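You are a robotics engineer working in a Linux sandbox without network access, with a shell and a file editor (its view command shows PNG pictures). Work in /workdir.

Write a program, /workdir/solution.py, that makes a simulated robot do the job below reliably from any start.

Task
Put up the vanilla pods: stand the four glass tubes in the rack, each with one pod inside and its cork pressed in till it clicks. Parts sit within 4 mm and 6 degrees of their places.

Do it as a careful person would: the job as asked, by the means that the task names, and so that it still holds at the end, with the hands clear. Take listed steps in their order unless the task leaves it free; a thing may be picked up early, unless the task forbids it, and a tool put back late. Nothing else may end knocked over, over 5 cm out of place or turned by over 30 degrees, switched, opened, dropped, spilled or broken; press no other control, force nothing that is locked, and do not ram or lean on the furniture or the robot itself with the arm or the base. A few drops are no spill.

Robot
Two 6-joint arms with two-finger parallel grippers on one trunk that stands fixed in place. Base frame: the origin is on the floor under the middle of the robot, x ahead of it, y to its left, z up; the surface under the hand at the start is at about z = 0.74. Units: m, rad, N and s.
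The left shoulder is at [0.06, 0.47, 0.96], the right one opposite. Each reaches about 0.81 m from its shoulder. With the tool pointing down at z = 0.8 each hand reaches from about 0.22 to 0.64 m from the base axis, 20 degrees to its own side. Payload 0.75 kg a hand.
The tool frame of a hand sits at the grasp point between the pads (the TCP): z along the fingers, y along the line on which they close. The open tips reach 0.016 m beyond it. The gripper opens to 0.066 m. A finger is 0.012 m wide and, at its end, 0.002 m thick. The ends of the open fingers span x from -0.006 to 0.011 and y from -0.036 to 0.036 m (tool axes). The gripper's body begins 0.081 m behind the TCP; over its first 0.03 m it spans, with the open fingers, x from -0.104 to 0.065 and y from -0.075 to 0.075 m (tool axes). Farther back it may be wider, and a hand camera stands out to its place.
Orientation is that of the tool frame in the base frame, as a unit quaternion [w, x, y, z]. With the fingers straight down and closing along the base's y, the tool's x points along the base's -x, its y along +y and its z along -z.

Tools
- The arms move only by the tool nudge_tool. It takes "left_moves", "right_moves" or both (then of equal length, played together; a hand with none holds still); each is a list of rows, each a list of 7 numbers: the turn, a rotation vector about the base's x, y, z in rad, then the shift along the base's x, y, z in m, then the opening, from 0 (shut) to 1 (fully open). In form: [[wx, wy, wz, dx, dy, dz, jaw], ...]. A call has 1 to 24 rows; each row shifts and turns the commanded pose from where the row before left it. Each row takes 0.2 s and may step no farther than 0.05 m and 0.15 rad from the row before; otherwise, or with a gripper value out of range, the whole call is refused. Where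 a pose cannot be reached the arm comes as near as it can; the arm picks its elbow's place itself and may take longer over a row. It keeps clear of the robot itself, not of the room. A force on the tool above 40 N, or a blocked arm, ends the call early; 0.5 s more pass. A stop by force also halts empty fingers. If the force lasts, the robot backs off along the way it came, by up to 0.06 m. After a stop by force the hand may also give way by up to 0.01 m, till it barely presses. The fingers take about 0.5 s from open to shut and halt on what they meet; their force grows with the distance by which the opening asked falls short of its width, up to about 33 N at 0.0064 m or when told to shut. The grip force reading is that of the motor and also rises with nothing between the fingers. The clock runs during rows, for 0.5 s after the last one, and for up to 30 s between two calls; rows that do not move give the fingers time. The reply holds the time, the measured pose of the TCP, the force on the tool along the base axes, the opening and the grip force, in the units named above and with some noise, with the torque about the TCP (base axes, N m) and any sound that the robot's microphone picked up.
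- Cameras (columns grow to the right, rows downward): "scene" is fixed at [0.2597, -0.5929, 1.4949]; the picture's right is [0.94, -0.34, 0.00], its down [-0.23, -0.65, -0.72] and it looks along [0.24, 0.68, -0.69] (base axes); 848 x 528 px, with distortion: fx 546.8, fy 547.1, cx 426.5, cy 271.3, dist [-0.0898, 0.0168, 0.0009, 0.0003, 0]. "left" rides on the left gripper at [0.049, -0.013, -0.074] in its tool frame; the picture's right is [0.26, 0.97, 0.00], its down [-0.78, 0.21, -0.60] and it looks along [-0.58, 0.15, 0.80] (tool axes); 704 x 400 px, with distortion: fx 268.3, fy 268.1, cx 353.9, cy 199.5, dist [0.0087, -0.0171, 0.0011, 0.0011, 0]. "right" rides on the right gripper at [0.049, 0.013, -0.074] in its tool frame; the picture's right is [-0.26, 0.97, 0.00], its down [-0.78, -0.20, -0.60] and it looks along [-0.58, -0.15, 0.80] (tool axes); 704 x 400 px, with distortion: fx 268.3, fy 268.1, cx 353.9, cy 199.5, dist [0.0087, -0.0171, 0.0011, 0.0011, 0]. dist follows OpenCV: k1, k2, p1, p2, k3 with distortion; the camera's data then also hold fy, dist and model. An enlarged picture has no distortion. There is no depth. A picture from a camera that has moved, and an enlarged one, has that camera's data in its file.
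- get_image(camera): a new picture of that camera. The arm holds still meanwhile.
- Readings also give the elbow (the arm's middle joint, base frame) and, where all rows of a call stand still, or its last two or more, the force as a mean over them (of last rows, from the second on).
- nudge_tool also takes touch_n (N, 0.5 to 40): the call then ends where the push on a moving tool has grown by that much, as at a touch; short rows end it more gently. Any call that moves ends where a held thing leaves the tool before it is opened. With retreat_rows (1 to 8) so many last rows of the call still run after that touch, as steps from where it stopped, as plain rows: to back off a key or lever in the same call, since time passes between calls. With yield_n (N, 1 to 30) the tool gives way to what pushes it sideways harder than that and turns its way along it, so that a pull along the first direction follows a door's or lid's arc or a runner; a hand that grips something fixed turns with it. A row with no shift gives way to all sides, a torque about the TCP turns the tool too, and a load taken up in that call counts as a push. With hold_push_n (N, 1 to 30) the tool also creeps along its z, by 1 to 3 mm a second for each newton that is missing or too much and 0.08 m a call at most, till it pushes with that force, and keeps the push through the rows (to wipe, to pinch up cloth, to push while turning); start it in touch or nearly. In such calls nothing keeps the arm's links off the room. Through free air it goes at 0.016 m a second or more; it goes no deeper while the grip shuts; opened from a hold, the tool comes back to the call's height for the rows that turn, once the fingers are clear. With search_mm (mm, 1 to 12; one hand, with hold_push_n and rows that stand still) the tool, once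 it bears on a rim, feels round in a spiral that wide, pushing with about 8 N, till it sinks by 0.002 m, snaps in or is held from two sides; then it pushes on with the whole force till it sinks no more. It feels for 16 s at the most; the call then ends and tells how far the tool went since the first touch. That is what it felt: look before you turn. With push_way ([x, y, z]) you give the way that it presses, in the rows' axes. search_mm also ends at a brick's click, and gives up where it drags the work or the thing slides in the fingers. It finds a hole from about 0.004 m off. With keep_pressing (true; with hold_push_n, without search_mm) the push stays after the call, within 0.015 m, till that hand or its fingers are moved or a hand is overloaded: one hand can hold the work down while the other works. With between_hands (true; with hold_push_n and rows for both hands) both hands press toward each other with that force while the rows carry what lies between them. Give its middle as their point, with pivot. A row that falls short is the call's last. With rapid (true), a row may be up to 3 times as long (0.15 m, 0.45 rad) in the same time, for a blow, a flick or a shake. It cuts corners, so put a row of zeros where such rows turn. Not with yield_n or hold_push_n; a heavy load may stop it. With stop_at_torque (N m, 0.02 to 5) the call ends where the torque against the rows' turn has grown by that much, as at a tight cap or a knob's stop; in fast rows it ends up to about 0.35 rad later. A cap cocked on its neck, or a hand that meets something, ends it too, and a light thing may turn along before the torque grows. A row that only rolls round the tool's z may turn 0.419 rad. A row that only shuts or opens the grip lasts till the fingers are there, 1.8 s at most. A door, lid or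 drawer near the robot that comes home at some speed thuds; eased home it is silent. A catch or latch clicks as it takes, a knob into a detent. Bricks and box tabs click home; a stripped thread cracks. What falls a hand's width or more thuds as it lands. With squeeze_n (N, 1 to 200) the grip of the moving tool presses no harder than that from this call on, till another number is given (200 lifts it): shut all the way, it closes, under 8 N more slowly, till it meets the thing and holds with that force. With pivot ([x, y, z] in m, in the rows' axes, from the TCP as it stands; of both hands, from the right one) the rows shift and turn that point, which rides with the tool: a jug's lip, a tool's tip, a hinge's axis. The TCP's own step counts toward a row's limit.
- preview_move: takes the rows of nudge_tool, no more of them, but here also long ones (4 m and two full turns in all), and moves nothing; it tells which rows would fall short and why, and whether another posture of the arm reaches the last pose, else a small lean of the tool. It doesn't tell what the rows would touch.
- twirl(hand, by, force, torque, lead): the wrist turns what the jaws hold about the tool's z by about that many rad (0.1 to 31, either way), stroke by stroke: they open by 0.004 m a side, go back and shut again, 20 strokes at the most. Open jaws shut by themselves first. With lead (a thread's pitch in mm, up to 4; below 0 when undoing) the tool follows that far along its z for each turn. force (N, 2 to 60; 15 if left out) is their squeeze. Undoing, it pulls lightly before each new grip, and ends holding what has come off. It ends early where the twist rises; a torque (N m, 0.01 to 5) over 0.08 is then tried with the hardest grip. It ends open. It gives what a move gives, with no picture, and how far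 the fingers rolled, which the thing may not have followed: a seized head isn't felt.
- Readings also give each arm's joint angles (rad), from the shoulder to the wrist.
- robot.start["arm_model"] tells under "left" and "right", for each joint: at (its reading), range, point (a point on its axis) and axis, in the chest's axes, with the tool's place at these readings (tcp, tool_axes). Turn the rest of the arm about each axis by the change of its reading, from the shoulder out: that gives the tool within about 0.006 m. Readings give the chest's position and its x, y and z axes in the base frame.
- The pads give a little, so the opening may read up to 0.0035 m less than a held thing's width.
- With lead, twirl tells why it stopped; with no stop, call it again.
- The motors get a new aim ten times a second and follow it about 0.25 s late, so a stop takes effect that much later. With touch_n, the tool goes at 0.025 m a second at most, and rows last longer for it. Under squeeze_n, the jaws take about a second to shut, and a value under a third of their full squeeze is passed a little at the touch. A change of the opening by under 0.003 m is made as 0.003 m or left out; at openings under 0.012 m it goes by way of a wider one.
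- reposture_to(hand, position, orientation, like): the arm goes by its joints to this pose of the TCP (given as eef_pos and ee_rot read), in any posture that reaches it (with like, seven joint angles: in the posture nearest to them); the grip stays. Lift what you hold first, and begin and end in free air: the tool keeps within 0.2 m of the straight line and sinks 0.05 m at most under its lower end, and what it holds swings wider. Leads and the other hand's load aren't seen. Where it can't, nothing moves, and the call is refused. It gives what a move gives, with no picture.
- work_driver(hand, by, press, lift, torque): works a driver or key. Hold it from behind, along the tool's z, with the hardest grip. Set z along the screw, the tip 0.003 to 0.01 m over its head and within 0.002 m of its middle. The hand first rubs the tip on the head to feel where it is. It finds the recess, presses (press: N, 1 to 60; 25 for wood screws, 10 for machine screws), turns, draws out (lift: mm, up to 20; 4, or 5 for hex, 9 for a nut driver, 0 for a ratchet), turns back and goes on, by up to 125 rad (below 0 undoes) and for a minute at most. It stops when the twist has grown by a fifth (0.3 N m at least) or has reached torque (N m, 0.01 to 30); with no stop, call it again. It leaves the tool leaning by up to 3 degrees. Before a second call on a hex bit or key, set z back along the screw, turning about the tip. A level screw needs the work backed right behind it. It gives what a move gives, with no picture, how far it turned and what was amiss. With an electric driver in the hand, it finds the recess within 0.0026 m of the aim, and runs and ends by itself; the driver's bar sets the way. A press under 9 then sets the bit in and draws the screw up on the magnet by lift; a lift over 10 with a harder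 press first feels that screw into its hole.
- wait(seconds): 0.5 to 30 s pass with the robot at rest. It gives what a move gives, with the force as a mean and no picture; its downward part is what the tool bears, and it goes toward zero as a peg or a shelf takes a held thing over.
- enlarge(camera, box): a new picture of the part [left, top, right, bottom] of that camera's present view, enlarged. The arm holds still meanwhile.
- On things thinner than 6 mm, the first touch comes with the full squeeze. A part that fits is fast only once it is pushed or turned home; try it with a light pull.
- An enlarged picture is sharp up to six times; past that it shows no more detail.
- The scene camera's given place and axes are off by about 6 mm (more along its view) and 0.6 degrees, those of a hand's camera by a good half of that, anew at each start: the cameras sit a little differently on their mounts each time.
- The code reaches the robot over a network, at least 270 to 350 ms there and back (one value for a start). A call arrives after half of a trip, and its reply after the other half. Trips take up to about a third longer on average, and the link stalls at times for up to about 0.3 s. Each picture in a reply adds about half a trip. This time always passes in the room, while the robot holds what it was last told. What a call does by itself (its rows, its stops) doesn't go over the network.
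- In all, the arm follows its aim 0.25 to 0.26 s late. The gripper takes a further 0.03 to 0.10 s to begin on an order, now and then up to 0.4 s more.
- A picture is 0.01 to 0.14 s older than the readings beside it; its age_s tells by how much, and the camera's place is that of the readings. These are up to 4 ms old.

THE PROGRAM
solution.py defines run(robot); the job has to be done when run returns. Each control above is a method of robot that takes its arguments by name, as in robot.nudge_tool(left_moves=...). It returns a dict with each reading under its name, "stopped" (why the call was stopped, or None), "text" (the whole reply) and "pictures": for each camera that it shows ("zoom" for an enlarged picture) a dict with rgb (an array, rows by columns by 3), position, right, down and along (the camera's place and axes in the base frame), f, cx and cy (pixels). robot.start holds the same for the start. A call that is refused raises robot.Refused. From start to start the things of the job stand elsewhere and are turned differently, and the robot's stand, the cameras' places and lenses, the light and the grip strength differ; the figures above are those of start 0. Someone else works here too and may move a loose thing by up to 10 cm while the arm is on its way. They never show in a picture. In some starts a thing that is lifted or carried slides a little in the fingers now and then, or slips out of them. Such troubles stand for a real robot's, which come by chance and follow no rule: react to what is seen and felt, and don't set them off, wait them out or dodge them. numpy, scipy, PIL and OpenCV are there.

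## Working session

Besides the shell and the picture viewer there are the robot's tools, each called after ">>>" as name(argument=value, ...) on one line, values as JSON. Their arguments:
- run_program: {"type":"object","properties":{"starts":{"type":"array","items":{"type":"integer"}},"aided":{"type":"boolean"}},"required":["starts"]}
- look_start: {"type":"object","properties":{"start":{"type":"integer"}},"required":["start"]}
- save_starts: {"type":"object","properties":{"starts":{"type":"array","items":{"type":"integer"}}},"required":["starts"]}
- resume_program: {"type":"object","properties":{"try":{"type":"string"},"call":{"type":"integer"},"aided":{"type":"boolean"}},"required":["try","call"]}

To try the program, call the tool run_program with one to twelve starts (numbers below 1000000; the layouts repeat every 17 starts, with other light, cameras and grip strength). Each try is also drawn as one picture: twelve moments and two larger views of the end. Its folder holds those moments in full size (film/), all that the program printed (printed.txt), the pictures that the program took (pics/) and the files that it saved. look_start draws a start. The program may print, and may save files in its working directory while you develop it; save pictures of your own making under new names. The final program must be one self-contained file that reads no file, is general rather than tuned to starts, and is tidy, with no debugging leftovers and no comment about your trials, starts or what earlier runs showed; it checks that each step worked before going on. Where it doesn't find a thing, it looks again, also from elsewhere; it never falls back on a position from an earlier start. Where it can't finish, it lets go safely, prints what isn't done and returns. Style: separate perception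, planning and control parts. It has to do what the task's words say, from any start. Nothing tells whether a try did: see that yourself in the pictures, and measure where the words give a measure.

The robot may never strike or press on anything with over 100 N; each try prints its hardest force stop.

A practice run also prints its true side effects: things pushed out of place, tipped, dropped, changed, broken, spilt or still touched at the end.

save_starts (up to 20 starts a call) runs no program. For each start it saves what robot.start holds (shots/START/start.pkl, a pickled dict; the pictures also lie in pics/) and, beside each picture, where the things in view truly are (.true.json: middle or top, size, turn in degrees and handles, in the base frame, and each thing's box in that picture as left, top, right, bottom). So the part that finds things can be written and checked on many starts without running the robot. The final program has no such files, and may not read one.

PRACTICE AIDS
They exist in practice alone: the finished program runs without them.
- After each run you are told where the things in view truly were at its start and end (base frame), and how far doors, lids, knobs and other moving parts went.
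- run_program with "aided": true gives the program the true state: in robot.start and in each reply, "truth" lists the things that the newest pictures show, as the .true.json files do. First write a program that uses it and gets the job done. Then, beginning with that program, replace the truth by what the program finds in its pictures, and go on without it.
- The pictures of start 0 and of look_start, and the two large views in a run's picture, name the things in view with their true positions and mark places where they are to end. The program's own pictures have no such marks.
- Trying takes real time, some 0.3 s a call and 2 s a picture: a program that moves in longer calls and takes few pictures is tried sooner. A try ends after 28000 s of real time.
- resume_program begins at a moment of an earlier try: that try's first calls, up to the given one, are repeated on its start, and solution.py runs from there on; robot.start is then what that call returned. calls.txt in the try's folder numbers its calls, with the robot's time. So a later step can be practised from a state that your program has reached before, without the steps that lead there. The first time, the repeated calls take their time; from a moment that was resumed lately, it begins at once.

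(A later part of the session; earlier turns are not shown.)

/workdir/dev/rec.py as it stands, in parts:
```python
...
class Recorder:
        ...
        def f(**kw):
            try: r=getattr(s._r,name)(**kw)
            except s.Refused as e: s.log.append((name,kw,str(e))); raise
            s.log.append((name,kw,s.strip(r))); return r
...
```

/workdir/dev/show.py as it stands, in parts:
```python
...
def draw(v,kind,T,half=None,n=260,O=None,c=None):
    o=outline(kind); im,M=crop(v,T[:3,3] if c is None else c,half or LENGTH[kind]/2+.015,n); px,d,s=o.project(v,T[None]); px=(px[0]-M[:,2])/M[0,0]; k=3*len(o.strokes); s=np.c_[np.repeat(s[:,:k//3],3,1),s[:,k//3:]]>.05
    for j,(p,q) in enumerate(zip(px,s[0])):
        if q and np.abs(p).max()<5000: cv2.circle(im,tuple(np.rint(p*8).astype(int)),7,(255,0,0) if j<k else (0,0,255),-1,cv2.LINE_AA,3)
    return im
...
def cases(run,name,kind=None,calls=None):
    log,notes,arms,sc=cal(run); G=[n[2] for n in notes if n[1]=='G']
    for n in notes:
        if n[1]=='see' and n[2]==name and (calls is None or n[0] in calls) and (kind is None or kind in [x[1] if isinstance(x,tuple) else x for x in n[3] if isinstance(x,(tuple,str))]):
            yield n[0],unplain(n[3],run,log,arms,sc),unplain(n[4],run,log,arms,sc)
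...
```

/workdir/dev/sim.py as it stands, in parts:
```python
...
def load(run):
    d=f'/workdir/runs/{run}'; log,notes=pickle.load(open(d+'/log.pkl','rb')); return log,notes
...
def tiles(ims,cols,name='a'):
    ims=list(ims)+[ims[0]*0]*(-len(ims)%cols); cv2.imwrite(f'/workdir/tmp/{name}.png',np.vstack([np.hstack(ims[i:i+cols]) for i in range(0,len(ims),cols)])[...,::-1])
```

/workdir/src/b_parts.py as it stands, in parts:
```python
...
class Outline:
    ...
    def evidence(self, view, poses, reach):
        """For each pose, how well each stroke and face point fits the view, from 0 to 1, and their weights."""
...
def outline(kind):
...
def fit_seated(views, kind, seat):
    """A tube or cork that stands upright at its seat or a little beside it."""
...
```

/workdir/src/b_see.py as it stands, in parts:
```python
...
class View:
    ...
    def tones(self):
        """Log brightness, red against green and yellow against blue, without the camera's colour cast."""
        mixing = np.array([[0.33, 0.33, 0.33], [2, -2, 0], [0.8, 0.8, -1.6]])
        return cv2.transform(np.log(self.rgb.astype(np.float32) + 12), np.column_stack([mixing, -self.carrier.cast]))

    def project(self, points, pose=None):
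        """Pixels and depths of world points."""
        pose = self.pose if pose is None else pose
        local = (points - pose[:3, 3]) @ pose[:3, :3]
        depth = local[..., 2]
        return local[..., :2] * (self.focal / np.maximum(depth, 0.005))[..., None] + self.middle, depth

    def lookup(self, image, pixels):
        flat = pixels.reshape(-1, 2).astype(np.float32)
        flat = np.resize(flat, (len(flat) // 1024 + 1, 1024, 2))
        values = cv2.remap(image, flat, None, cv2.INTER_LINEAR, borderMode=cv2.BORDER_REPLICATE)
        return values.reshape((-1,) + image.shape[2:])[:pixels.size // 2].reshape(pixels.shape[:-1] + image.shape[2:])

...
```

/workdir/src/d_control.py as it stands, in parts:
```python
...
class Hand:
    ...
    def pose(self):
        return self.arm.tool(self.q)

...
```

```bash
cd /workdir/dev; cat > t41.py <<'E'
from show import *
ims=[]
for run,calls in (('017_start0',(346,379,407)),('017_start9',(396,427)),('017_start12',(473,))):
  for call,a,r in cases(run,'register_on_tube',None,calls):
    v,seat=a
    if v.name=='scene' and call not in(473,379): continue
    p=fit_seated([v],'tube',seat); m=outline('tube'); f,w=m.evidence(v,p.pose[None],.0007); k=len(m.strokes)
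    print(run,call,v.name,r,'%.2f'%p.score,'edges %.2f w %.1f'%((np.sqrt(np.clip(f[0,:k],0,1))*w[0,:k]).sum()/(w[0,:k].sum()+.5),w[0,:k].sum()),'col %.2f w %.1f'%((np.sqrt(f[0,k:])*w[0,k:]).sum()/(w[0,k:].sum()+.5),w[0,k:].sum()),v.lookup(v.tones(),m.project(v,p.pose[None])[0][:,3*k:]).mean(1))
    ims.append(draw(v,'tube',p.pose,half=.15,n=400,c=seat[:3,3]+[0,0,.09]))
tiles(ims,5)
E
python t41.py
```

```text
017_start0 346 left True 0.41 edges 0.71 w 25.4 col 0.73 w 5.4 [[5.2411 0.0134 0.3022]]
017_start0 346 left True 0.18 edges 0.65 w 25.4 col 0.29 w 5.4 [[4.551  0.0793 0.5246]]
017_start0 379 scene False 0.00 edges 0.00 w 0.0 col 0.00 w 0.0 [[ 3.6658 -0.1425 -0.0523]]
017_start0 379 left False 0.15 edges 0.68 w 25.4 col 0.20 w 5.4 [[4.4049 0.076  0.542 ]]
017_start0 379 left True 0.38 edges 0.74 w 25.4 col 0.59 w 5.4 [[5.0718 0.0485 0.3972]]
017_start0 407 left True 0.44 edges 0.74 w 25.4 col 0.76 w 5.4 [[5.1163 0.0135 0.3055]]
017_start0 407 left False 0.15 edges 0.66 w 25.4 col 0.21 w 5.4 [[4.4356 0.079  0.5462]]
017_start9 396 left True 0.00 edges 0.07 w 25.4 col 0.03 w 5.4 [[ 5.1704 -0.2515  0.1176]]
017_start9 396 left False 0.00 edges 0.12 w 25.4 col 0.00 w 5.4 [[ 4.8308 -0.5067  0.0244]]
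017_start9 427 left True 0.00 edges 0.23 w 25.4 col 0.00 w 5.4 [[4.4146 0.6264 0.8996]]
017_start9 427 left False 0.00 edges 0.10 w 25.4 col 0.00 w 5.4 [[ 4.9144 -0.486  -0.0039]]
017_start12 473 scene False 0.15 edges 0.63 w 15.5 col 0.25 w 3.3 [[ 4.6887 -0.153   0.0894]]
017_start12 473 left True 0.24 edges 0.68 w 25.4 col 0.39 w 5.4 [[4.7943 0.0541 0.4245]]
017_start12 473 left True 0.37 edges 0.75 w 21.4 col 0.55 w 5.4 [[ 5.1252 -0.0335  0.2236]]
```

View /workdir/tmp/a.png

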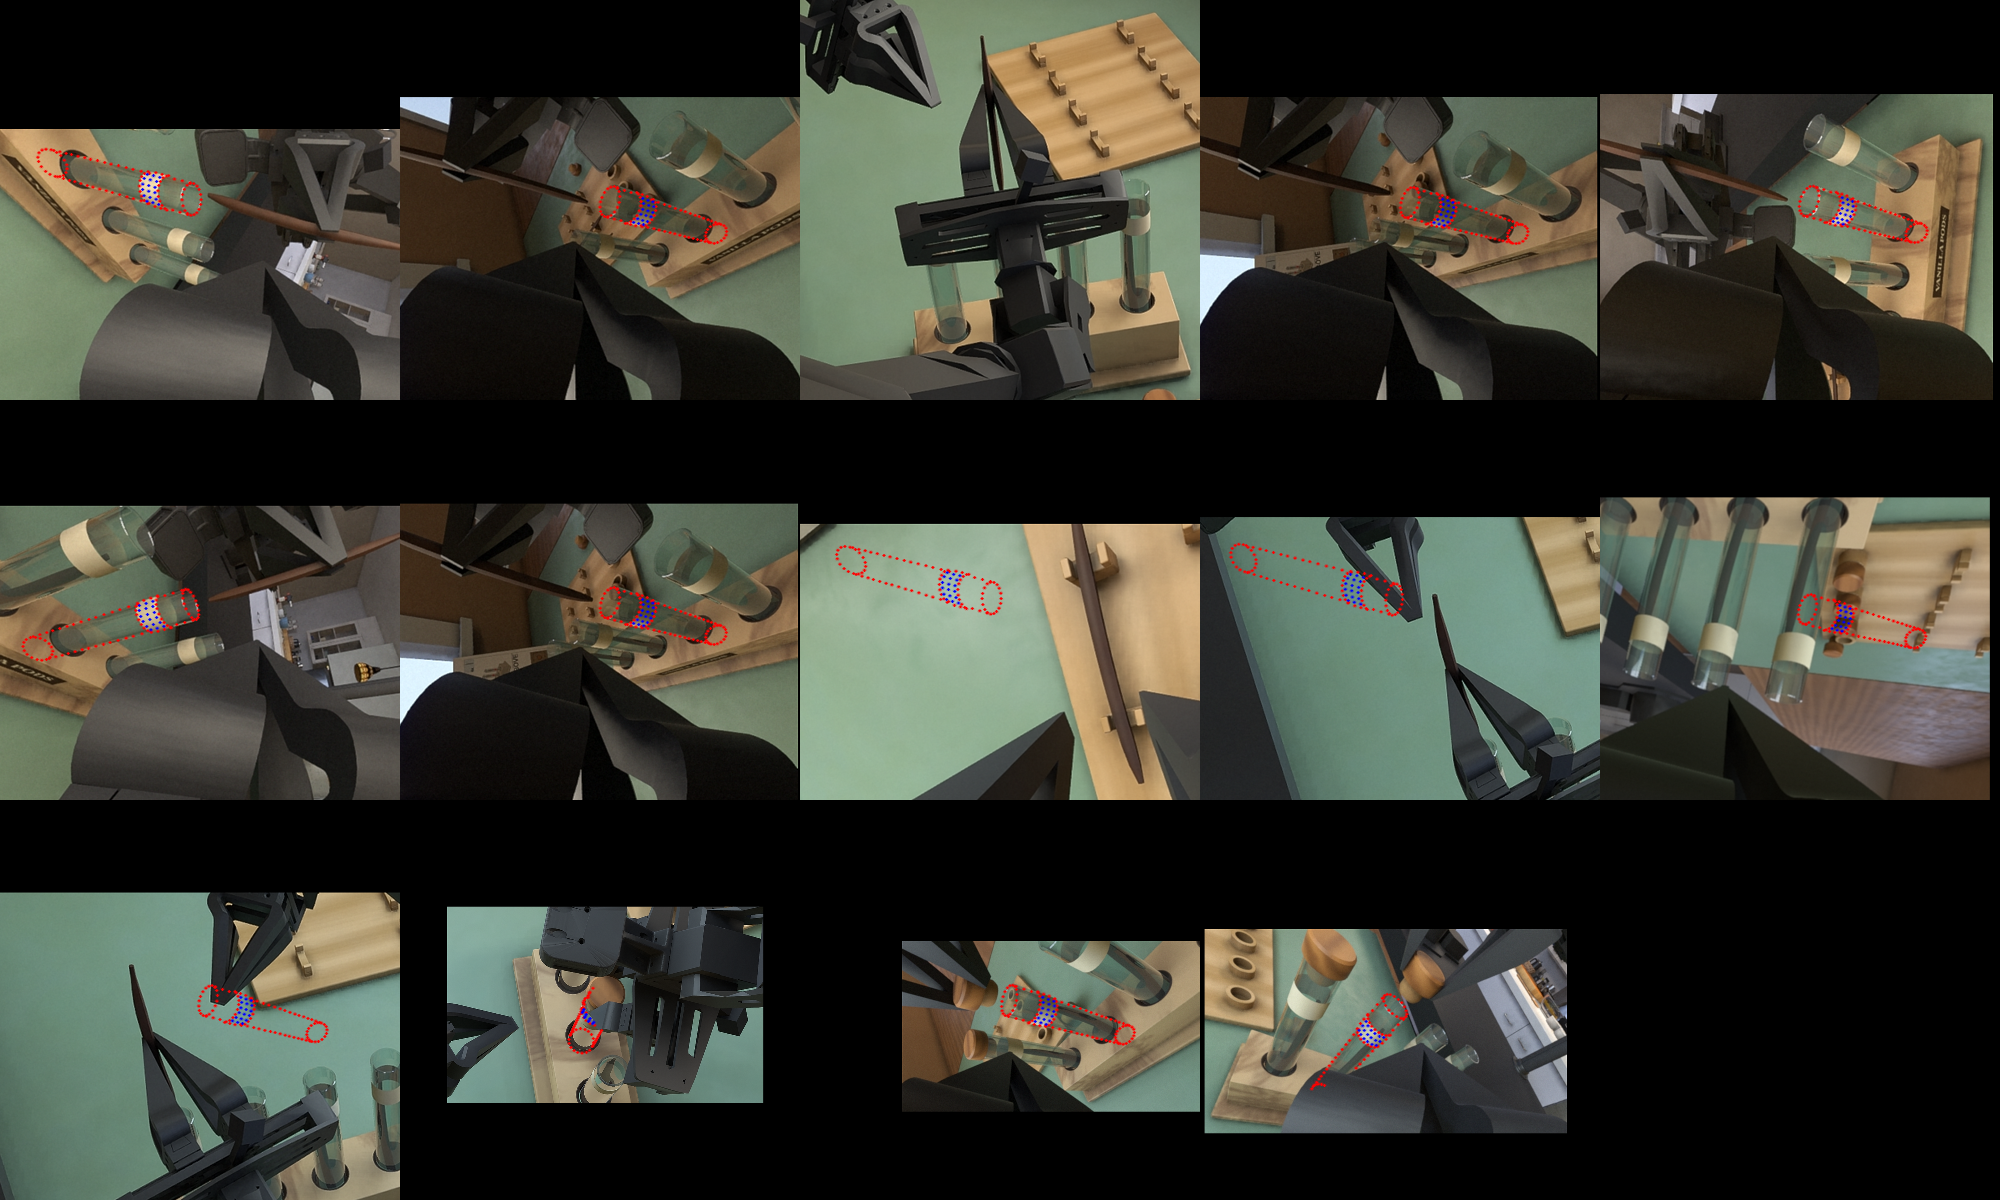

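```bash
cd /workdir; ls runs/017_start9/pics | wc -l; ls runs/017_start9/pics | grep zoom.png | sed -n '1,3p;100,104p'; python - <<'E'
import pickle,glob
for r in ('017_start9','017_start0'):
    log,_=pickle.load(open(f'/workdir/runs/{r}/log.pkl','rb')); print(sum(l[0]=='enlarge' for l in log),len(glob.glob(f'/workdir/runs/{r}/pics/*_zoom.png')))
    print(sorted(set(f.split('_')[-1] for f in glob.glob(f'/workdir/runs/{r}/pics/*.png'))), [k for k in log[3][2].get('pictures',{})])
    n=[int(f.split('/')[-1][:3]) for f in sorted(glob.glob(f'/workdir/runs/{r}/pics/*_zoom.png'))]; print(n[:5],[ (a,b) for a,b in zip(n,n[1:]) if b!=a+1][:20])
E
du -sh runs; df -h /workdir | tail -1
```

```text
844
007_zoom.png
009_zoom.png
010_zoom.png
440_zoom.png
441_zoom.png
445_zoom.png
450_zoom.png
451_zoom.png
419 419
['left.png', 'right.png', 'scene.png', 'zoom.png'] []
[7, 9, 10, 11, 15] [(7, 9), (11, 15), (15, 18), (18, 20), (20, 24), (24, 27), (27, 30), (30, 33), (33, 37), (37, 39), (39, 42), (42, 48), (48, 52), (52, 54), (54, 57), (57, 59), (59, 62), (62, 67), (67, 70), (70, 74)]
414 414
['left.png', 'right.png', 'scene.png', 'zoom.png'] []
[8, 9, 11, 12, 16] [(9, 11), (12, 16), (16, 19), (19, 21), (21, 25), (25, 28), (28, 31), (31, 34), (34, 38), (38, 41), (41, 43), (43, 50), (50, 54), (54, 56), (56, 59), (59, 61), (61, 64), (64, 69), (69, 72), (72, 76)]
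1.5G	runs
/dev/vda        252G  3.0G   79G   4% /
```

```bash
cd /workdir; wc -l src/*; cat src/a_model.py
```

```text
   280 src/a_model.py
   374 src/b_parts.py
   337 src/b_see.py
   467 src/c_plan.py
   215 src/d_control.py
   417 src/e_job.py
  2090 total
"""Put up the vanilla pods: tubes into the rack, a pod into each tube, a cork on top.

The program has five parts: models (shapes and kinematics), perception (pictures
to poses), planning (poses to paths), control (paths to robot calls) and the job.
All poses are 4 x 4 matrices in one world frame, whose plane z = TABLE is the
table top. The z axis of a part points the way that is up once it is in place.
"""
import collections
import contextlib
import functools
import itertools
from dataclasses import dataclass, field

import cv2
import numpy as np
from scipy.spatial.transform import Rotation

# =============================================================================
# Models: dimensions, frames, kinematics
# =============================================================================

KINDS = ("tube", "pod", "cork")
TABLE = 0.74
BOARD_TOP = TABLE + 0.008
RACK_TOP = TABLE + 0.058
BOARD_HALF = {"tube board": (0.110, 0.125), "pod board": (0.125, 0.110)}
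RACK_FOOT_HALF = (0.115, 0.045)
RACK_BLOCK_HALF = (0.107, 0.030)
HOLES = (np.arange(4) - 1.5) * 0.052
HOLE_RADIUS = 0.0148
HOLE_FLOOR = TABLE + 0.0175
LENGTH = {"tube": 0.165, "pod": 0.136, "cork": 0.026}
RADIUS = {"tube": 0.012, "pod": 0.004, "cork": 0.014}
LABEL = (0.0435, 0.0615)
PLUG_RADIUS = 0.009
POD_BOW = 0.0035
POD_PROFILE = ((-0.068, -0.058, -0.045, 0.035, 0.045, 0.055, 0.068),    # heights
               (0.0013, 0.0029, 0.0033, 0.0033, 0.0023, 0.0016, 0.0013))  # radii
MOUTH = HOLE_FLOOR + LENGTH["tube"]
SEAT = {"tube": HOLE_FLOOR + LENGTH["tube"] / 2,
        "pod": HOLE_FLOOR + 0.002 + LENGTH["pod"] / 2,
        "cork": MOUTH + 0.0015}

SIDES = {"left": -1, "right": 1}
UPPER_ARM, FOREARM, HAND_LENGTH = np.hypot(0.3, 0.06), 0.3, 0.1995
ELBOW_BEND = np.arctan2(0.06, 0.3)
# Used joint ranges: they keep off the stops, the stretched elbow and the straight wrist.
JOINT_LOW = np.array([-1.9, -1.6, 0.48, -2.88, 0.30, -2.88])
JOINT_HIGH = np.array([1.9, 1.16, 2.90, 2.88, 2.05, 2.88])
FULL_OPENING = 0.066
PAD_X = 0.003
FINGERTIP = np.array([PAD_X, 0.0, 0.016])
UP = np.array([0.0, 0.0, 1.0])
SPINS = np.radians(np.arange(0, 360, 7.5))


def unit(v):
    return v / np.maximum(np.linalg.norm(v, axis=-1, keepdims=True), 1e-12)


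def turn(axis, angle):
    """Poses that turn by the angles about the coordinate axis 0, 1 or 2."""
    angle = np.asarray(angle, float)
    pose = np.tile(np.eye(4), angle.shape + (1, 1))
    i, j = (axis + 1) % 3, (axis + 2) % 3
    pose[..., i, i] = pose[..., j, j] = np.cos(angle)
    pose[..., j, i] = np.sin(angle)
    pose[..., i, j] = -np.sin(angle)
    return pose


def shift(vector):
    vector = np.asarray(vector, float)
    pose = np.tile(np.eye(4), vector.shape[:-1] + (1, 1))
    pose[..., :3, 3] = vector
    return pose


def twist(values):
    """Poses from rows of a shift and a rotation vector."""
    values = np.asarray(values, float)
    pose = shift(values[..., :3])
    pose[..., :3, :3] = Rotation.from_rotvec(values[..., 3:]).as_matrix()
    return pose


def flat_pose(x, y, yaw):
    return shift(np.stack(np.broadcast_arrays(x, y, 0.0), -1)) @ turn(2, yaw)


def axis_pose(origin, axis):
    """Poses with the given z axis and a level y axis."""
    axis = unit(np.asarray(axis, float))
    return (shift(origin) @ turn(2, np.arctan2(axis[..., 1], axis[..., 0]))
            @ turn(1, np.arccos(np.clip(axis[..., 2], -1, 1))))


def inverse(pose):
    return np.linalg.inv(pose)


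def carry(pose, points):
    """Points [n, 3] given in the poses [..., 4, 4], as [..., n, 3]."""
    return points @ np.swapaxes(pose[..., :3, :3], -1, -2) + pose[..., None, :3, 3]


def turn_between(a, b):
    """Rotation vector, in world axes, that takes pose a to pose b."""
    return Rotation.from_matrix(b[..., :3, :3] @ np.swapaxes(a[..., :3, :3], -1, -2)).as_rotvec()


def distance(a, b):
    return float(np.linalg.norm(a[:3, 3] - b[:3, 3]))


def least_motion(pose, goal):
    """The motion that gives a pose the origin and the z axis of a goal, with the least turn."""
    normal = np.cross(pose[:3, 2], goal[:3, 2])
    angle = np.arctan2(np.linalg.norm(normal), pose[:3, 2] @ goal[:3, 2])
    return twist(np.r_[goal[:3, 3], angle * unit(normal)]) @ shift(-pose[:3, 3])


def grid(*axes):
    """All combinations of the values, as one column per argument."""
    return [column.ravel() for column in np.meshgrid(*axes, indexing="ij")]


def box_points(xs, ys, zs):
    return np.stack(grid(xs, ys, zs), -1)


def spine(kind, count):
    """Points along a part's axis, from end to end."""
    return np.linspace(-0.5, 0.5, count)[:, None] * LENGTH[kind] * UP


def pod_bow(heights):
    """How far a pod's spine lies off its axis, along its y."""
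    return POD_BOW * (0.5 - (2 * heights / LENGTH["pod"]) ** 2)


def finger_slice(side, opening, z):
    """Corners of a finger's cross-section at the height z of the tool frame."""
    levels = [-0.078, -0.06, -0.05, -0.04, 0.016]
    low = np.interp(z, levels, [-0.028, -0.028, -0.028, -0.025, -0.002])
    high = np.interp(z, levels, [0.022, 0.025, 0.026, 0.022, 0.008])
    thick = np.interp(z, levels, [0.026, 0.027, 0.026, 0.023, 0.002])
    return box_points([low, (low + high) / 2, high], side * (opening / 2 + np.array([0, thick])), [z])


def hand_pieces(opening):
    """The hand as point sets in the tool frame: fingers, rail, both cameras, motor."""
    levels = [0.016, 0.008, 0.0, -0.01, -0.024, -0.04, -0.052, -0.078]
    fingers = [np.vstack([finger_slice(side, opening, z) for z in levels]) for side in (-1, 1)]
    return fingers + [
        box_points([-0.03, 0.0, 0.026], np.linspace(-0.078, 0.078, 9), [-0.078, -0.108]),
        box_points([0.035, 0.05, 0.066], [-0.024, 0.0, 0.024], [-0.076, -0.1]),
        box_points([-0.05, -0.075, -0.1, -0.122], [-0.024, 0.0, 0.024], [-0.096, -0.12, -0.145]),
        box_points([-0.032, 0.0, 0.03], [-0.025, 0.025], [-0.12, -0.15, -0.18])]


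class Arm:
    """Kinematics of one arm. Joint angles are as read; poses are corrected by `errors`."""

    ERROR_SPREAD = [0.01] * 3 + [0.04] * 3 + [0.004] * 3 + [0.003] * 3 + [0.006] * 3

    def __init__(self, name):
        self.name, self.side = name, SIDES[name]
        self.shoulder = np.array([0.06, -0.47 * self.side, 0.96])
        self.errors = np.zeros(15)  # joint offsets, shift of the base, twist of the camera
        self.mount = np.eye(4)      # nominal pose of the camera in the tool frame
        self.cast = np.zeros(3)     # of the camera's colours

    def links(self, q):
        """Nominal poses of the elbow, the wrist and the tool."""
        upper = shift(self.shoulder) @ turn(2, self.side * q[..., 0]) @ turn(1, q[..., 1] + ELBOW_BEND)
        elbow = upper @ shift(UPPER_ARM * UP) @ turn(1, q[..., 2] - ELBOW_BEND)
        wrist = elbow @ shift(FOREARM * UP) @ turn(2, self.side * q[..., 3])
        tool = wrist @ turn(1, q[..., 4]) @ turn(2, self.side * q[..., 5]) @ shift(HAND_LENGTH * UP)
        return elbow, wrist, tool

    def nominal(self, q):
        return self.links(q)[2]

    def tool(self, q):
        return shift(self.errors[6:9]) @ self.nominal(q + self.errors[:6])

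    def slopes(self, q, point):
        """Jacobian of a point of the tool frame: its shift and turn for each joint."""
        now, moved = self.tool(q), self.tool(q + 1e-5 * np.eye(6))
        return 1e5 * np.hstack([(carry(moved, point[None]) - carry(now, point[None]))[:, 0],
                                turn_between(now, moved)]).T

    def camera_in_tool(self):
        return self.mount @ twist(self.errors[9:])

    def corrected(self, reported, q):
        """True pose of the hand's camera, from the reported one."""
        return self.tool(q) @ inverse(self.nominal(q)) @ reported @ twist(self.errors[9:])

    def pieces(self, q, opening):
        """The arm as convex point sets in the world."""
        tool, bones = self.tool(q), self.bones(q)
        fingers = hand_pieces(opening)
        hand = [finger[6 * k:6 * k + 12] for finger in fingers[:2] for k in range(7)] + fingers[2:]
        ball = 0.045 * unit(box_points(*[(-1, 0, 1)] * 3))
        joints = [a + share * (b - a) for a, b in zip(bones, bones[1:]) for share in (0, 0.33, 0.67, 1)]
        return ([carry(tool, piece) for piece in hand]
                + [np.vstack([a + ball, b + ball]) for a, b in zip(joints, joints[1:])])

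    def solve(self, pose):
        """Joint angles for tool poses; those out of reach come out beyond the joint ranges."""
        wrist = pose[..., :3, 3] - HAND_LENGTH * pose[..., :3, 2] - self.shoulder - self.errors[6:9]
        cosine = ((wrist ** 2).sum(-1) - UPPER_ARM ** 2 - FOREARM ** 2) / (2 * UPPER_ARM * FOREARM)
        bend = np.arccos(np.clip(cosine, -1, 1))
        yaw = np.arctan2(wrist[..., 1], wrist[..., 0])
        pitch = (np.arctan2(np.hypot(wrist[..., 0], wrist[..., 1]), wrist[..., 2])
                 - np.arctan2(FOREARM * np.sin(bend), UPPER_ARM + FOREARM * np.cos(bend)))
        rest = turn(1, -pitch - bend) @ turn(2, -yaw) @ pose
        return np.stack([self.side * yaw, pitch - ELBOW_BEND, bend + ELBOW_BEND,
                         self.side * np.arctan2(rest[..., 1, 2], rest[..., 0, 2]),
                         np.arccos(np.clip(rest[..., 2, 2], -1, 1)),
                         self.side * np.arctan2(rest[..., 2, 1], -rest[..., 2, 0])], -1) - self.errors[:6]

    def bones(self, q):
        """Shoulder, elbow and wrist points [..., 3, 3]."""
        elbow, wrist, _ = self.links(q + self.errors[:6])
        shoulder = np.broadcast_to(self.shoulder, elbow.shape[:-2] + (3,))
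        return np.stack([shoulder, elbow[..., :3, 3], wrist[..., :3, 3]], -2) + self.errors[6:9]


def joint_margin(q):
    return np.minimum(q - JOINT_LOW, JOINT_HIGH - q).min(-1)


@dataclass(eq=False)
class Part:
    """A tube, pod or cork. The pose is in the world, or in the tool frame while it is held."""
    kind: str
    pose: np.ndarray
    score: float = 0.0


def surround(part, margin):
    """Corners of a box round a part."""
    wide, long = RADIUS[part.kind] + margin, LENGTH[part.kind] / 2 + margin
    return carry(part.pose, box_points([-wide, wide], [-wide, wide], [-long, long]))


def foot(part):
    """The end of a part that enters first."""
    return carry(part.pose, spine(part.kind, 2))[0]


def within(part, area):
    """Whether a part lies over an area, which is given by points."""
    return ((area.min(0) < part.pose[:3, 3]) & (part.pose[:3, 3] < area.max(0)))[:2].all()


def end_distance(part, pose):
    """How far the ends of a part are from where they would be at another pose."""
    ends = spine(part.kind, 2)
    return float(np.linalg.norm(carry(part.pose, ends) - carry(pose, ends), axis=1).max())


@dataclass
class World:
    """What is known of the table."""
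    fixtures: dict = field(default_factory=dict)  # boards and rack: name -> (x, y, yaw)
    loose: list = field(default_factory=list)
    filled: list = field(default_factory=lambda: [set() for _ in HOLES])  # kinds in each hole, and "click"
    misses: list = field(default_factory=list)  # tool poses at which a part could not be taken

    def seat(self, kind, hole):
        """Pose of a part that is in place."""
        return flat_pose(*self.fixtures["rack"]) @ shift([HOLES[hole], 0, SEAT[kind]])

    def column(self, hole, heights):
        """Points above a hole."""
        return self.seat("tube", hole)[:3, 3] * [1, 1, 0] + np.outer(heights, UP)
```

```bash
cd /workdir; cat src/e_job.py
```

```text
# =============================================================================
# The job
# =============================================================================

STAGES = (*KINDS, "click")
GRIP_WIDTH = {"tube": (0.019, 0.027), "pod": (0.002, 0.011), "cork": (0.022, 0.031)}
PATIENCE = 8  # setbacks after which a task is given up


class Job:
    """Works through the tasks (stage, hole) and looks at everything anew after each stage and each setback."""

    def __init__(self, robot):
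        self.rig, self.world = Rig(robot), World()
        self.hands = list(self.rig.hands.values())
        self.rests = {hand: plan_rest(hand.arm, self.rig.camera_pose("scene")[:3, 3]) for hand in self.hands}
        self.random = np.random.default_rng(0)
        self.setbacks = collections.Counter()
        self.surveyed_at = None  # the stage that was due at the last survey
        self.drags_left = 6
        self.tries_left = 0      # to put the held part in as it is gripped

    # ------------------------------------------------------------------ looking

    def park(self, hands, solids):
        for hand in hands:
            hand.jaw = 0.0
            self.rig.travel(hand, self.rests[hand], solids)

    def calibrate(self):
        """Find the boards and the rack, and learn from them where the hands and cameras truly are."""
        for carrier in [self.rig.scene] + [hand.arm for hand in self.hands]:
            carrier.errors[:] = 0
        solids = ROOM + [block(np.eye(4), (0.3, -1, 0), (1, 1, 0.82))]
        self.park(self.hands[::-1], solids)
        views = [self.rig.look("scene")]
        fixtures = {name: find_fixture(views, name, spans) for name, spans in FIXTURE_RANGE.items()}
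        if any(place is None for place in fixtures.values()):
            raise Setback("the rack or a board is not in sight")
        views += [self.rig.look("scene", area) for area in SURVEY_AREAS[:3]]
        for hand in self.hands:
            for posture in np.radians(CALIBRATION_POSTURES[hand.name]):
                self.rig.travel(hand, posture, solids)
                views.append(self.rig.look(hand.name))
            self.park([hand], solids)
        if not calibrate(views, fixtures):
            raise Setback("the pictures do not agree with each other")
        balance_colours(views, fixtures)
        self.world.fixtures = fixtures

    def viewpoints(self, hand, points, steepness, busy=()):
        """Postures from which a hand sees the points, clear of the other arm and of the busy solids."""
        solids = world_solids(self.world) + self.rig.solids_of(self.rig.other(hand)) + list(busy)
        return plan_views(hand.arm, hand.q, points, solids, steepness, self.random)

    def look_from(self, hand, postures, area):
        """Views of an area from the first two postures that the hand can get to."""
        hand.jaw, views = 0.0, []
        for posture in postures:
            if len(views) < 2:
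                with contextlib.suppress(NoPath):
                    self.rig.travel(hand, posture, world_solids(self.world))
                    views += self.rig.look_with([hand.name], area)
        return views

    def survey(self):
        """With the arms out of the way, find everything anew."""
        world = self.world
        self.park(self.hands, world_solids(world))
        whole = [self.rig.look("scene")]
        world.fixtures = {name: follow_fixture(whole, name, place) for name, place in world.fixtures.items()}
        area = rack_outline(world.fixtures["rack"], MOUTH + 0.02)
        views = self.rig.look_with(["scene"], area)
        rack = refit_rack(views, world.fixtures["rack"])
        if rack is None:
            raise Setback("the rack is not in sight")
        world.fixtures["rack"] = rack
        views += [view for each in SURVEY_AREAS for view in self.rig.look_with(["scene"], each)]
        if any(world.filled):
            hand = next(hand for hand in self.hands if not hand.held)
            points = np.vstack([world.column(hole, RACK_TOP + np.array([0.02, 0.07, 0.12])) for hole in range(len(HOLES))])
            views += self.look_from(hand, self.viewpoints(hand, points, 0.6), area)
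            self.park([hand], world_solids(world))
        update_world(world, views, [hand.held.kind for hand in self.hands if hand.held])
        self.surveyed_at = self.next_task()[0]

    def search(self, kind):
        """Look for loose parts of a kind with the hands' cameras, area by area, until one is clearly seen."""
        world = self.world
        places = [part.pose[:3, 3] for part in world.loose if part.kind == kind] or [world.seat(kind, 0)[:3, 3]]
        for area in sorted(SURVEY_AREAS, key=lambda area: np.linalg.norm(area.mean(0) - places, axis=1).min()):
            hand = self.rig.hands["left" if area[:, 1].mean() > 0 else "right"]
            views = self.rig.look_with(["scene"], area) + self.look_from(hand, self.viewpoints(hand, area, 1.0), area)
            self.park([hand], world_solids(world))
            guesses = [part for part in world.loose if part.kind == kind and within(part, area)]
            found = find_loose(mask_views(views, world), kind, world.fixtures, area, [part.pose for part in guesses])
            found = [part for part in found if part.score > CLEAR_FIT]
            world.loose = found + [part for part in world.loose if part not in guesses
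                                   and not any(part.kind == kind and overlap(part, each) for each in found)]
            if found:
                return

    # ------------------------------------------------------------------ taking hold

    def make_room(self, hand, tool):
        """Park the other arm if it is near to where this one is to go."""
        other = self.rig.other(hand)
        if clearance(hand.arm, hand.arm.solve(tool), 0.04, self.rig.solids_of(other)) < 0.06:
            self.park([other], world_solids(self.world))

    @staticmethod
    def take_hold(hand, pick, squeeze, widths):
        """Bring the open fingers round a thing and shut them on it."""
        hand.slide(pick @ shift(-0.028 * UP))
        hand.settle(pick @ shift(-0.028 * UP), tolerance=0.0015)
        hand.slide(pick, 0.008, strain=0)
        if distance(hand.pose, pick) < 0.008:
            hand.settle(pick)
        if distance(hand.pose, pick) > 0.004:
            raise Setback("the fingers met something on their way")
        hand.grip(0, squeeze)
        if not widths[0] < hand.opening < widths[1]:
            raise Setback("the fingers did not get hold")

    def draw_rack(self):
        """Draw the rack toward where both hands reach over it. Returns whether there was a way."""
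        plan = plan_drag([hand.arm for hand in self.hands], self.world)
        if plan is None:
            return False
        arm, places, tools = plan
        hand = self.rig.hands[arm.name]
        hand.jaw = 1.0
        self.rig.travel(hand, arm.solve(tools[0] @ shift(-STANDOFF * UP)), world_solids(self.world))
        seen = refit_rack(self.rig.look_with(["scene", hand.name], rack_outline(places[0])), places[0])
        if seen is None or np.abs((seen - places[0]) * [1, 1, 0.1]).max() > 0.006:
            raise Setback("the rack is not where it was seen")
        with hand.way_back(hand.pose, FULL_OPENING):
            self.take_hold(hand, flat_pose(*seen) @ inverse(flat_pose(*places[0])) @ tools[0], 33, (0.05, 0.064))
        try:
            hand.haul(shift(0.002 * UP) @ tools[1:])
        finally:
            self.world.fixtures["rack"] = places[np.argmin([distance(hand.pose, tool) for tool in tools])]
            hand.relax()
            hand.grip(FULL_OPENING)
            hand.slide(hand.pose @ shift(-STANDOFF * UP), strain=0)
        return True

    def choose(self, kind, hole):
        """The hand, part and pick pose to go on with, and the planner: straight to the hole if that can be done."""
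        if self.setbacks[kind, hole] >= 2 or not any(part.kind == kind for part in self.world.loose):
            self.park(self.hands, world_solids(self.world))
            self.search(kind)
        pairs = [(hand, part) for hand in self.hands for part in self.world.loose if part.kind == kind]
        for planner in (plan_transfer, plan_relay):
            plans = [planner(hand.arm, self.world, part, hole) for hand, part in pairs]
            if any(np.isfinite(cost) for cost, _ in plans):
                best = np.argmin([cost for cost, _ in plans])
                return *pairs[best], plans[best][1], planner
        raise Setback(f"no {kind} is within reach" if pairs else f"no loose {kind} is in sight")

    def approach(self, hand, part, pick, replan):
        """Go near to a loose part and look at it. Returns the pick pose for where it truly lies."""
        hand.jaw = HANDLING[part.kind].opening / FULL_OPENING
        for _ in range(3):
            self.make_room(hand, pick)
            self.rig.travel(hand, hand.arm.solve(pick @ shift(-STANDOFF * UP)), world_solids(self.world))
            views = self.rig.look_with(["scene", hand.name], surround(part, 0.03))
            seen = refit_loose(mask_views(views, self.world), part, self.world.fixtures)
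            if seen is None:
                raise Setback(f"the {part.kind} is not where it was seen")
            moved, motion = end_distance(part, seen.pose), least_motion(part.pose, seen.pose)
            part.pose, part.score = seen.pose, seen.score
            others = world_solids(self.world, [part])
            if moved < 0.004 and np.isfinite(pick_cost(hand.arm, (motion @ pick)[None], part.kind, others)[0]):
                return motion @ pick
            cost, pick = replan()
            if not np.isfinite(cost):
                raise Setback(f"the {part.kind} is not within reach")
            if distance(hand.pose, pick @ shift(-STANDOFF * UP)) < 0.01 and np.linalg.norm(turn_between(hand.pose, pick)) < 0.2:
                return pick
        raise Setback(f"the {part.kind} is seen in a new place each time")

    def fetch(self, kind, hole):
        """Take a loose part and lift it."""
        hand, part, pick, planner = self.choose(kind, hole)
        handling = HANDLING[kind]
        try:
            pick = self.approach(hand, part, pick, lambda: planner(hand.arm, self.world, part, hole))
            with hand.way_back(pick @ shift(-STANDOFF * UP), handling.opening):
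                self.take_hold(hand, pick, handling.squeeze, GRIP_WIDTH[kind])
        except Setback:
            self.world.misses.append(pick)
            raise
        hand.held, self.tries_left = Part(kind, inverse(pick) @ part.pose), 4
        self.world.loose.remove(part)
        with hand.way_back(shift(0.06 * UP) @ pick):
            hand.slide(shift(0.06 * UP) @ pick)
        self.check_hold(hand)

    @staticmethod
    def still_holds(hand):
        if hand.held and hand.opening < GRIP_WIDTH[hand.held.kind][0] / 2:
            hand.held = None
        return hand.held is not None

    def check_hold(self, hand):
        if not self.still_holds(hand):
            raise Setback("the part slipped out of the fingers")

    @staticmethod
    def let_go(hand):
        """Open the fingers and draw them back."""
        opening, away = 2 * RADIUS[hand.held.kind] + 0.012, hand.pose @ shift(-STANDOFF * UP)
        hand.held = None
        with hand.way_back(away, opening):
            hand.grip(opening)
            hand.slide(away @ shift((STANDOFF - 0.025) * UP), 0.008)
            hand.slide(away)

    def lay_down(self, hand, hole):
        """Lay the held part on the free table."""
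        kind = hand.held.kind
        tools, cost = plan_laying(hand.arm, self.world, kind, inverse(hand.held.pose)[None], hole)
        if not np.isfinite(cost[0]):
            raise Setback(f"there is no place to lay the {kind} down")
        self.make_room(hand, tools[0])
        self.rig.travel(hand, hand.arm.solve(shift(0.04 * UP) @ tools[0]), world_solids(self.world))
        self.check_hold(hand)
        with hand.way_back(hand.pose):
            hand.slide(shift(0.008 * UP) @ tools[0])
            hand.settle(shift(0.008 * UP) @ tools[0])
            hand.slide(tools[0], 0.004, strain=0)
        self.world.loose.append(Part(kind, hand.pose @ hand.held.pose))
        self.let_go(hand)

    # ------------------------------------------------------------------ putting in place

    def plan_place(self, hand, hole):
        """Tool pose at which the held part is let go in its place, or None."""
        held = hand.held
        tools, cost = best_places(hand.arm, self.world, held.kind, hole, held.pose[None], world_solids(self.world))
        return tools[0] if np.isfinite(cost[0]) else None

    def sight_held(self, hand, hole, place):
        """Hold the part above its place and measure it against that place from several sides."""
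        world, held, watcher = self.world, hand.held, self.rig.other(hand)
        hover, entry = shift(rise(held, HOVER) * UP) @ place, HANDLING[held.kind].entry - LENGTH[held.kind] / 2
        points = world.column(hole, np.r_[entry - 0.03 * (held.kind != "tube"), entry + 0.004,
                                          entry + HOVER + np.linspace(0, 0.8, 4) * LENGTH[held.kind]])
        busy = [solid for tool in (hover, place, place @ shift(-STANDOFF * UP))
                for solid in arm_solids(hand.arm, hand.arm.solve(tool), 0.04)]
        postures = self.viewpoints(watcher, points, 0.4, busy)
        watcher.jaw = 0.0
        self.rig.travel(watcher, next(iter(postures), self.rests[watcher]), world_solids(world))
        self.rig.travel(hand, hand.arm.solve(hover), world_solids(world))
        hand.settle(hover, foot(held))
        self.check_hold(hand)
        target = Part("tube", world.seat("tube", hole))
        area = np.vstack([surround(Part(held.kind, hover @ held.pose), 0.025), surround(target, 0.03)])
        views = self.rig.look_with(["scene"], area) + self.look_from(watcher, postures, area)
        views = [view for view in views if (register_on_rack(view, world.fixtures["rack"]) if held.kind == "tube"
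                                            else register_on_tube(view, target.pose))]
        if len(views) < 2:
            raise Setback("the place is not seen where it was")
        seen = refit_held(views, held, hand.pose)
        if seen is None:
            raise Setback(f"the {held.kind} is not seen in the fingers")
        hand.held = seen

    def aim(self, hand, hole):
        """Bring the held part right above its hole. Returns the tool pose that puts it in."""
        for _ in range(3):
            place = self.plan_place(hand, hole)
            if place is None:
                raise Setback(f"the {hand.held.kind} cannot be put in as it is held")
            self.sight_held(hand, hole, place)
            held = hand.held
            seen, goal = Part(held.kind, hand.pose @ held.pose), shift(self.world.column(hole, [HANDLING[held.kind].entry + HOVER])[0])
            place = shift(-rise(held, HOVER) * UP) @ least_motion(seen.pose, goal) @ hand.pose
            if end_distance(seen, goal) < 0.009 and np.isfinite(place_cost(hand.arm, place[None], held, world_solids(self.world))[0]):
                return place
        raise Setback(f"the {hand.held.kind} does not come to rest above its hole")

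    def lower(self, hand, place):
        """Bring the held part down into its hole. Returns whether it has entered; if not, it is lifted again."""
        held = hand.held
        hover, near, inside = (shift(max(0.0, rise(held, gap)) * UP) @ place for gap in (HOVER, 0.005, -0.014))
        with hand.way_back(hover):
            hand.slide(near, 0.006)
            hand.settle(near, foot(held), 0.0007)
            hand.slide(inside, 0.004, strain=0)
            if hand.pose[2, 3] > inside[2, 3] + 0.006:
                hand.slide(hover, strain=0)
                return False
            if distance(inside, place) > 0.002:
                hand.slide(place, 0.008, strain=0)
        return True

    def put_in(self, hand, hole):
        """One try at putting the held part in its place."""
        kind, snaps = hand.held.kind, self.rig.snaps
        self.tries_left -= 1
        if not self.lower(hand, self.aim(hand, hole)):
            return
        self.let_go(hand)
        self.world.filled[hole] |= {kind, "click"} if kind == "cork" and self.rig.snaps > snaps else {kind}
        if kind != "pod":
            seat = Part(kind, self.world.seat(kind, hole))
            views = self.rig.look_with(["scene", self.rig.other(hand).name], surround(seat, 0.03))
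            if fit_seated(views, kind, seat.pose).score < FAINT_FIT:
                raise Setback(f"the {kind} is not seen in its place")

    def press(self, hole):
        """Press a cork home with the shut fingertips, harder and harder until it clicks."""
        plans = [plan_press(hand.arm, self.world, hole) for hand in self.hands]
        order = np.argsort([cost for cost, _ in plans])[:sum(np.isfinite(cost) for cost, _ in plans)]
        if not len(order):
            raise Setback("the cork is not within reach")
        best = order[self.setbacks["click", hole] % len(order)]
        hand, touch, seat = self.hands[best], plans[best][1], Part("cork", self.world.seat("cork", hole))
        hand.jaw = 0.0
        self.make_room(hand, touch)
        self.rig.travel(hand, hand.arm.solve(shift(STANDOFF * UP) @ touch), world_solids(self.world))
        cork = fit_seated(self.rig.look_with(["scene", hand.name], surround(seat, 0.03)), "cork", seat.pose)
        if cork.score < FAINT_FIT:
            raise Setback("the cork is not seen in its place")
        touch, snaps = cork.pose @ inverse(seat.pose) @ touch, self.rig.snaps
        try:
            hand.slide(shift(0.008 * UP) @ touch)
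            hand.settle(shift(0.008 * UP) @ touch, FINGERTIP, 0.0015)
            hand.slide(touch, 0.004, strain=0)
            for force in range(8, 37, 4):
                if self.rig.snaps == snaps:
                    hand.follow([hand.arm.solve(touch)], strain=hand.strain_for(-force * UP, FINGERTIP))
        finally:
            if self.rig.snaps > snaps:
                self.world.filled[hole].add("click")
            hand.relax()
            hand.slide(shift(0.04 * UP) @ touch, strain=0)
        if self.rig.snaps == snaps:
            raise Setback("the cork did not click")

    # ------------------------------------------------------------------ the whole

    def open_tasks(self):
        """What is still to do, stage by stage and the farthest hole first."""
        holes = range(len(HOLES))
        if self.world.fixtures:
            holes = sorted(holes, key=lambda hole: -self.world.seat("tube", hole)[0, 3])
        return [(stage, hole) for stage in STAGES for hole in holes if stage not in self.world.filled[hole]]

    def next_task(self):
        """The first open task that can be done and is not given up, or (None, None)."""
        return next(((stage, hole) for stage, hole in self.open_tasks() if self.setbacks[stage, hole] < PATIENCE
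                     and self.world.filled[hole] == set(STAGES[:STAGES.index(stage)])), (None, None))

    def advance(self):
        """Take the next step. Returns whether there was one."""
        stage, hole = self.next_task()
        holder = next((hand for hand in self.hands if hand.held), None)
        rack_is_off = rack_offset(self.world.fixtures["rack"]) > (2 if any(self.world.filled) else 1) and self.drags_left > 0
        if holder:
            if holder.held.kind == stage and self.tries_left > 0 and self.plan_place(holder, hole) is not None:
                self.put_in(holder, hole)
            else:
                self.lay_down(holder, hole or 0)
                self.survey()
        elif stage != self.surveyed_at:
            self.survey()
        elif stage is None:
            return False
        elif rack_is_off:
            self.drags_left -= 1
            if self.draw_rack():
                self.survey()
            else:
                self.drags_left = 0
        elif stage == "click":
            self.press(hole)
        else:
            self.fetch(stage, hole)
        return True

    def work(self):
        for _ in range(4 * PATIENCE):
            try:
                for hand in self.hands:
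                    self.still_holds(hand)
                if not self.world.fixtures:
                    self.calibrate()
                self.survey()
                while self.advance():
                    pass
                return
            except Setback as setback:
                print(f"Setback: {setback}.")
                self.setbacks[self.next_task()] += 1

    def wind_up(self):
        """Leave the hands empty and clear, and tell what is not done."""
        for hand in self.hands:
            with contextlib.suppress(Setback):
                if self.still_holds(hand):
                    self.lay_down(hand, 0)
                self.park([hand], world_solids(self.world))
        for stage, hole in self.open_tasks():
            print(f"Not done: {stage} at hole {hole + 1}.")
        if not self.open_tasks():
            print("All four tubes stand in the rack, each with a pod inside and its cork clicked in.")


def run(robot):
    job = Job(robot)
    job.work()
    job.wind_up()
```

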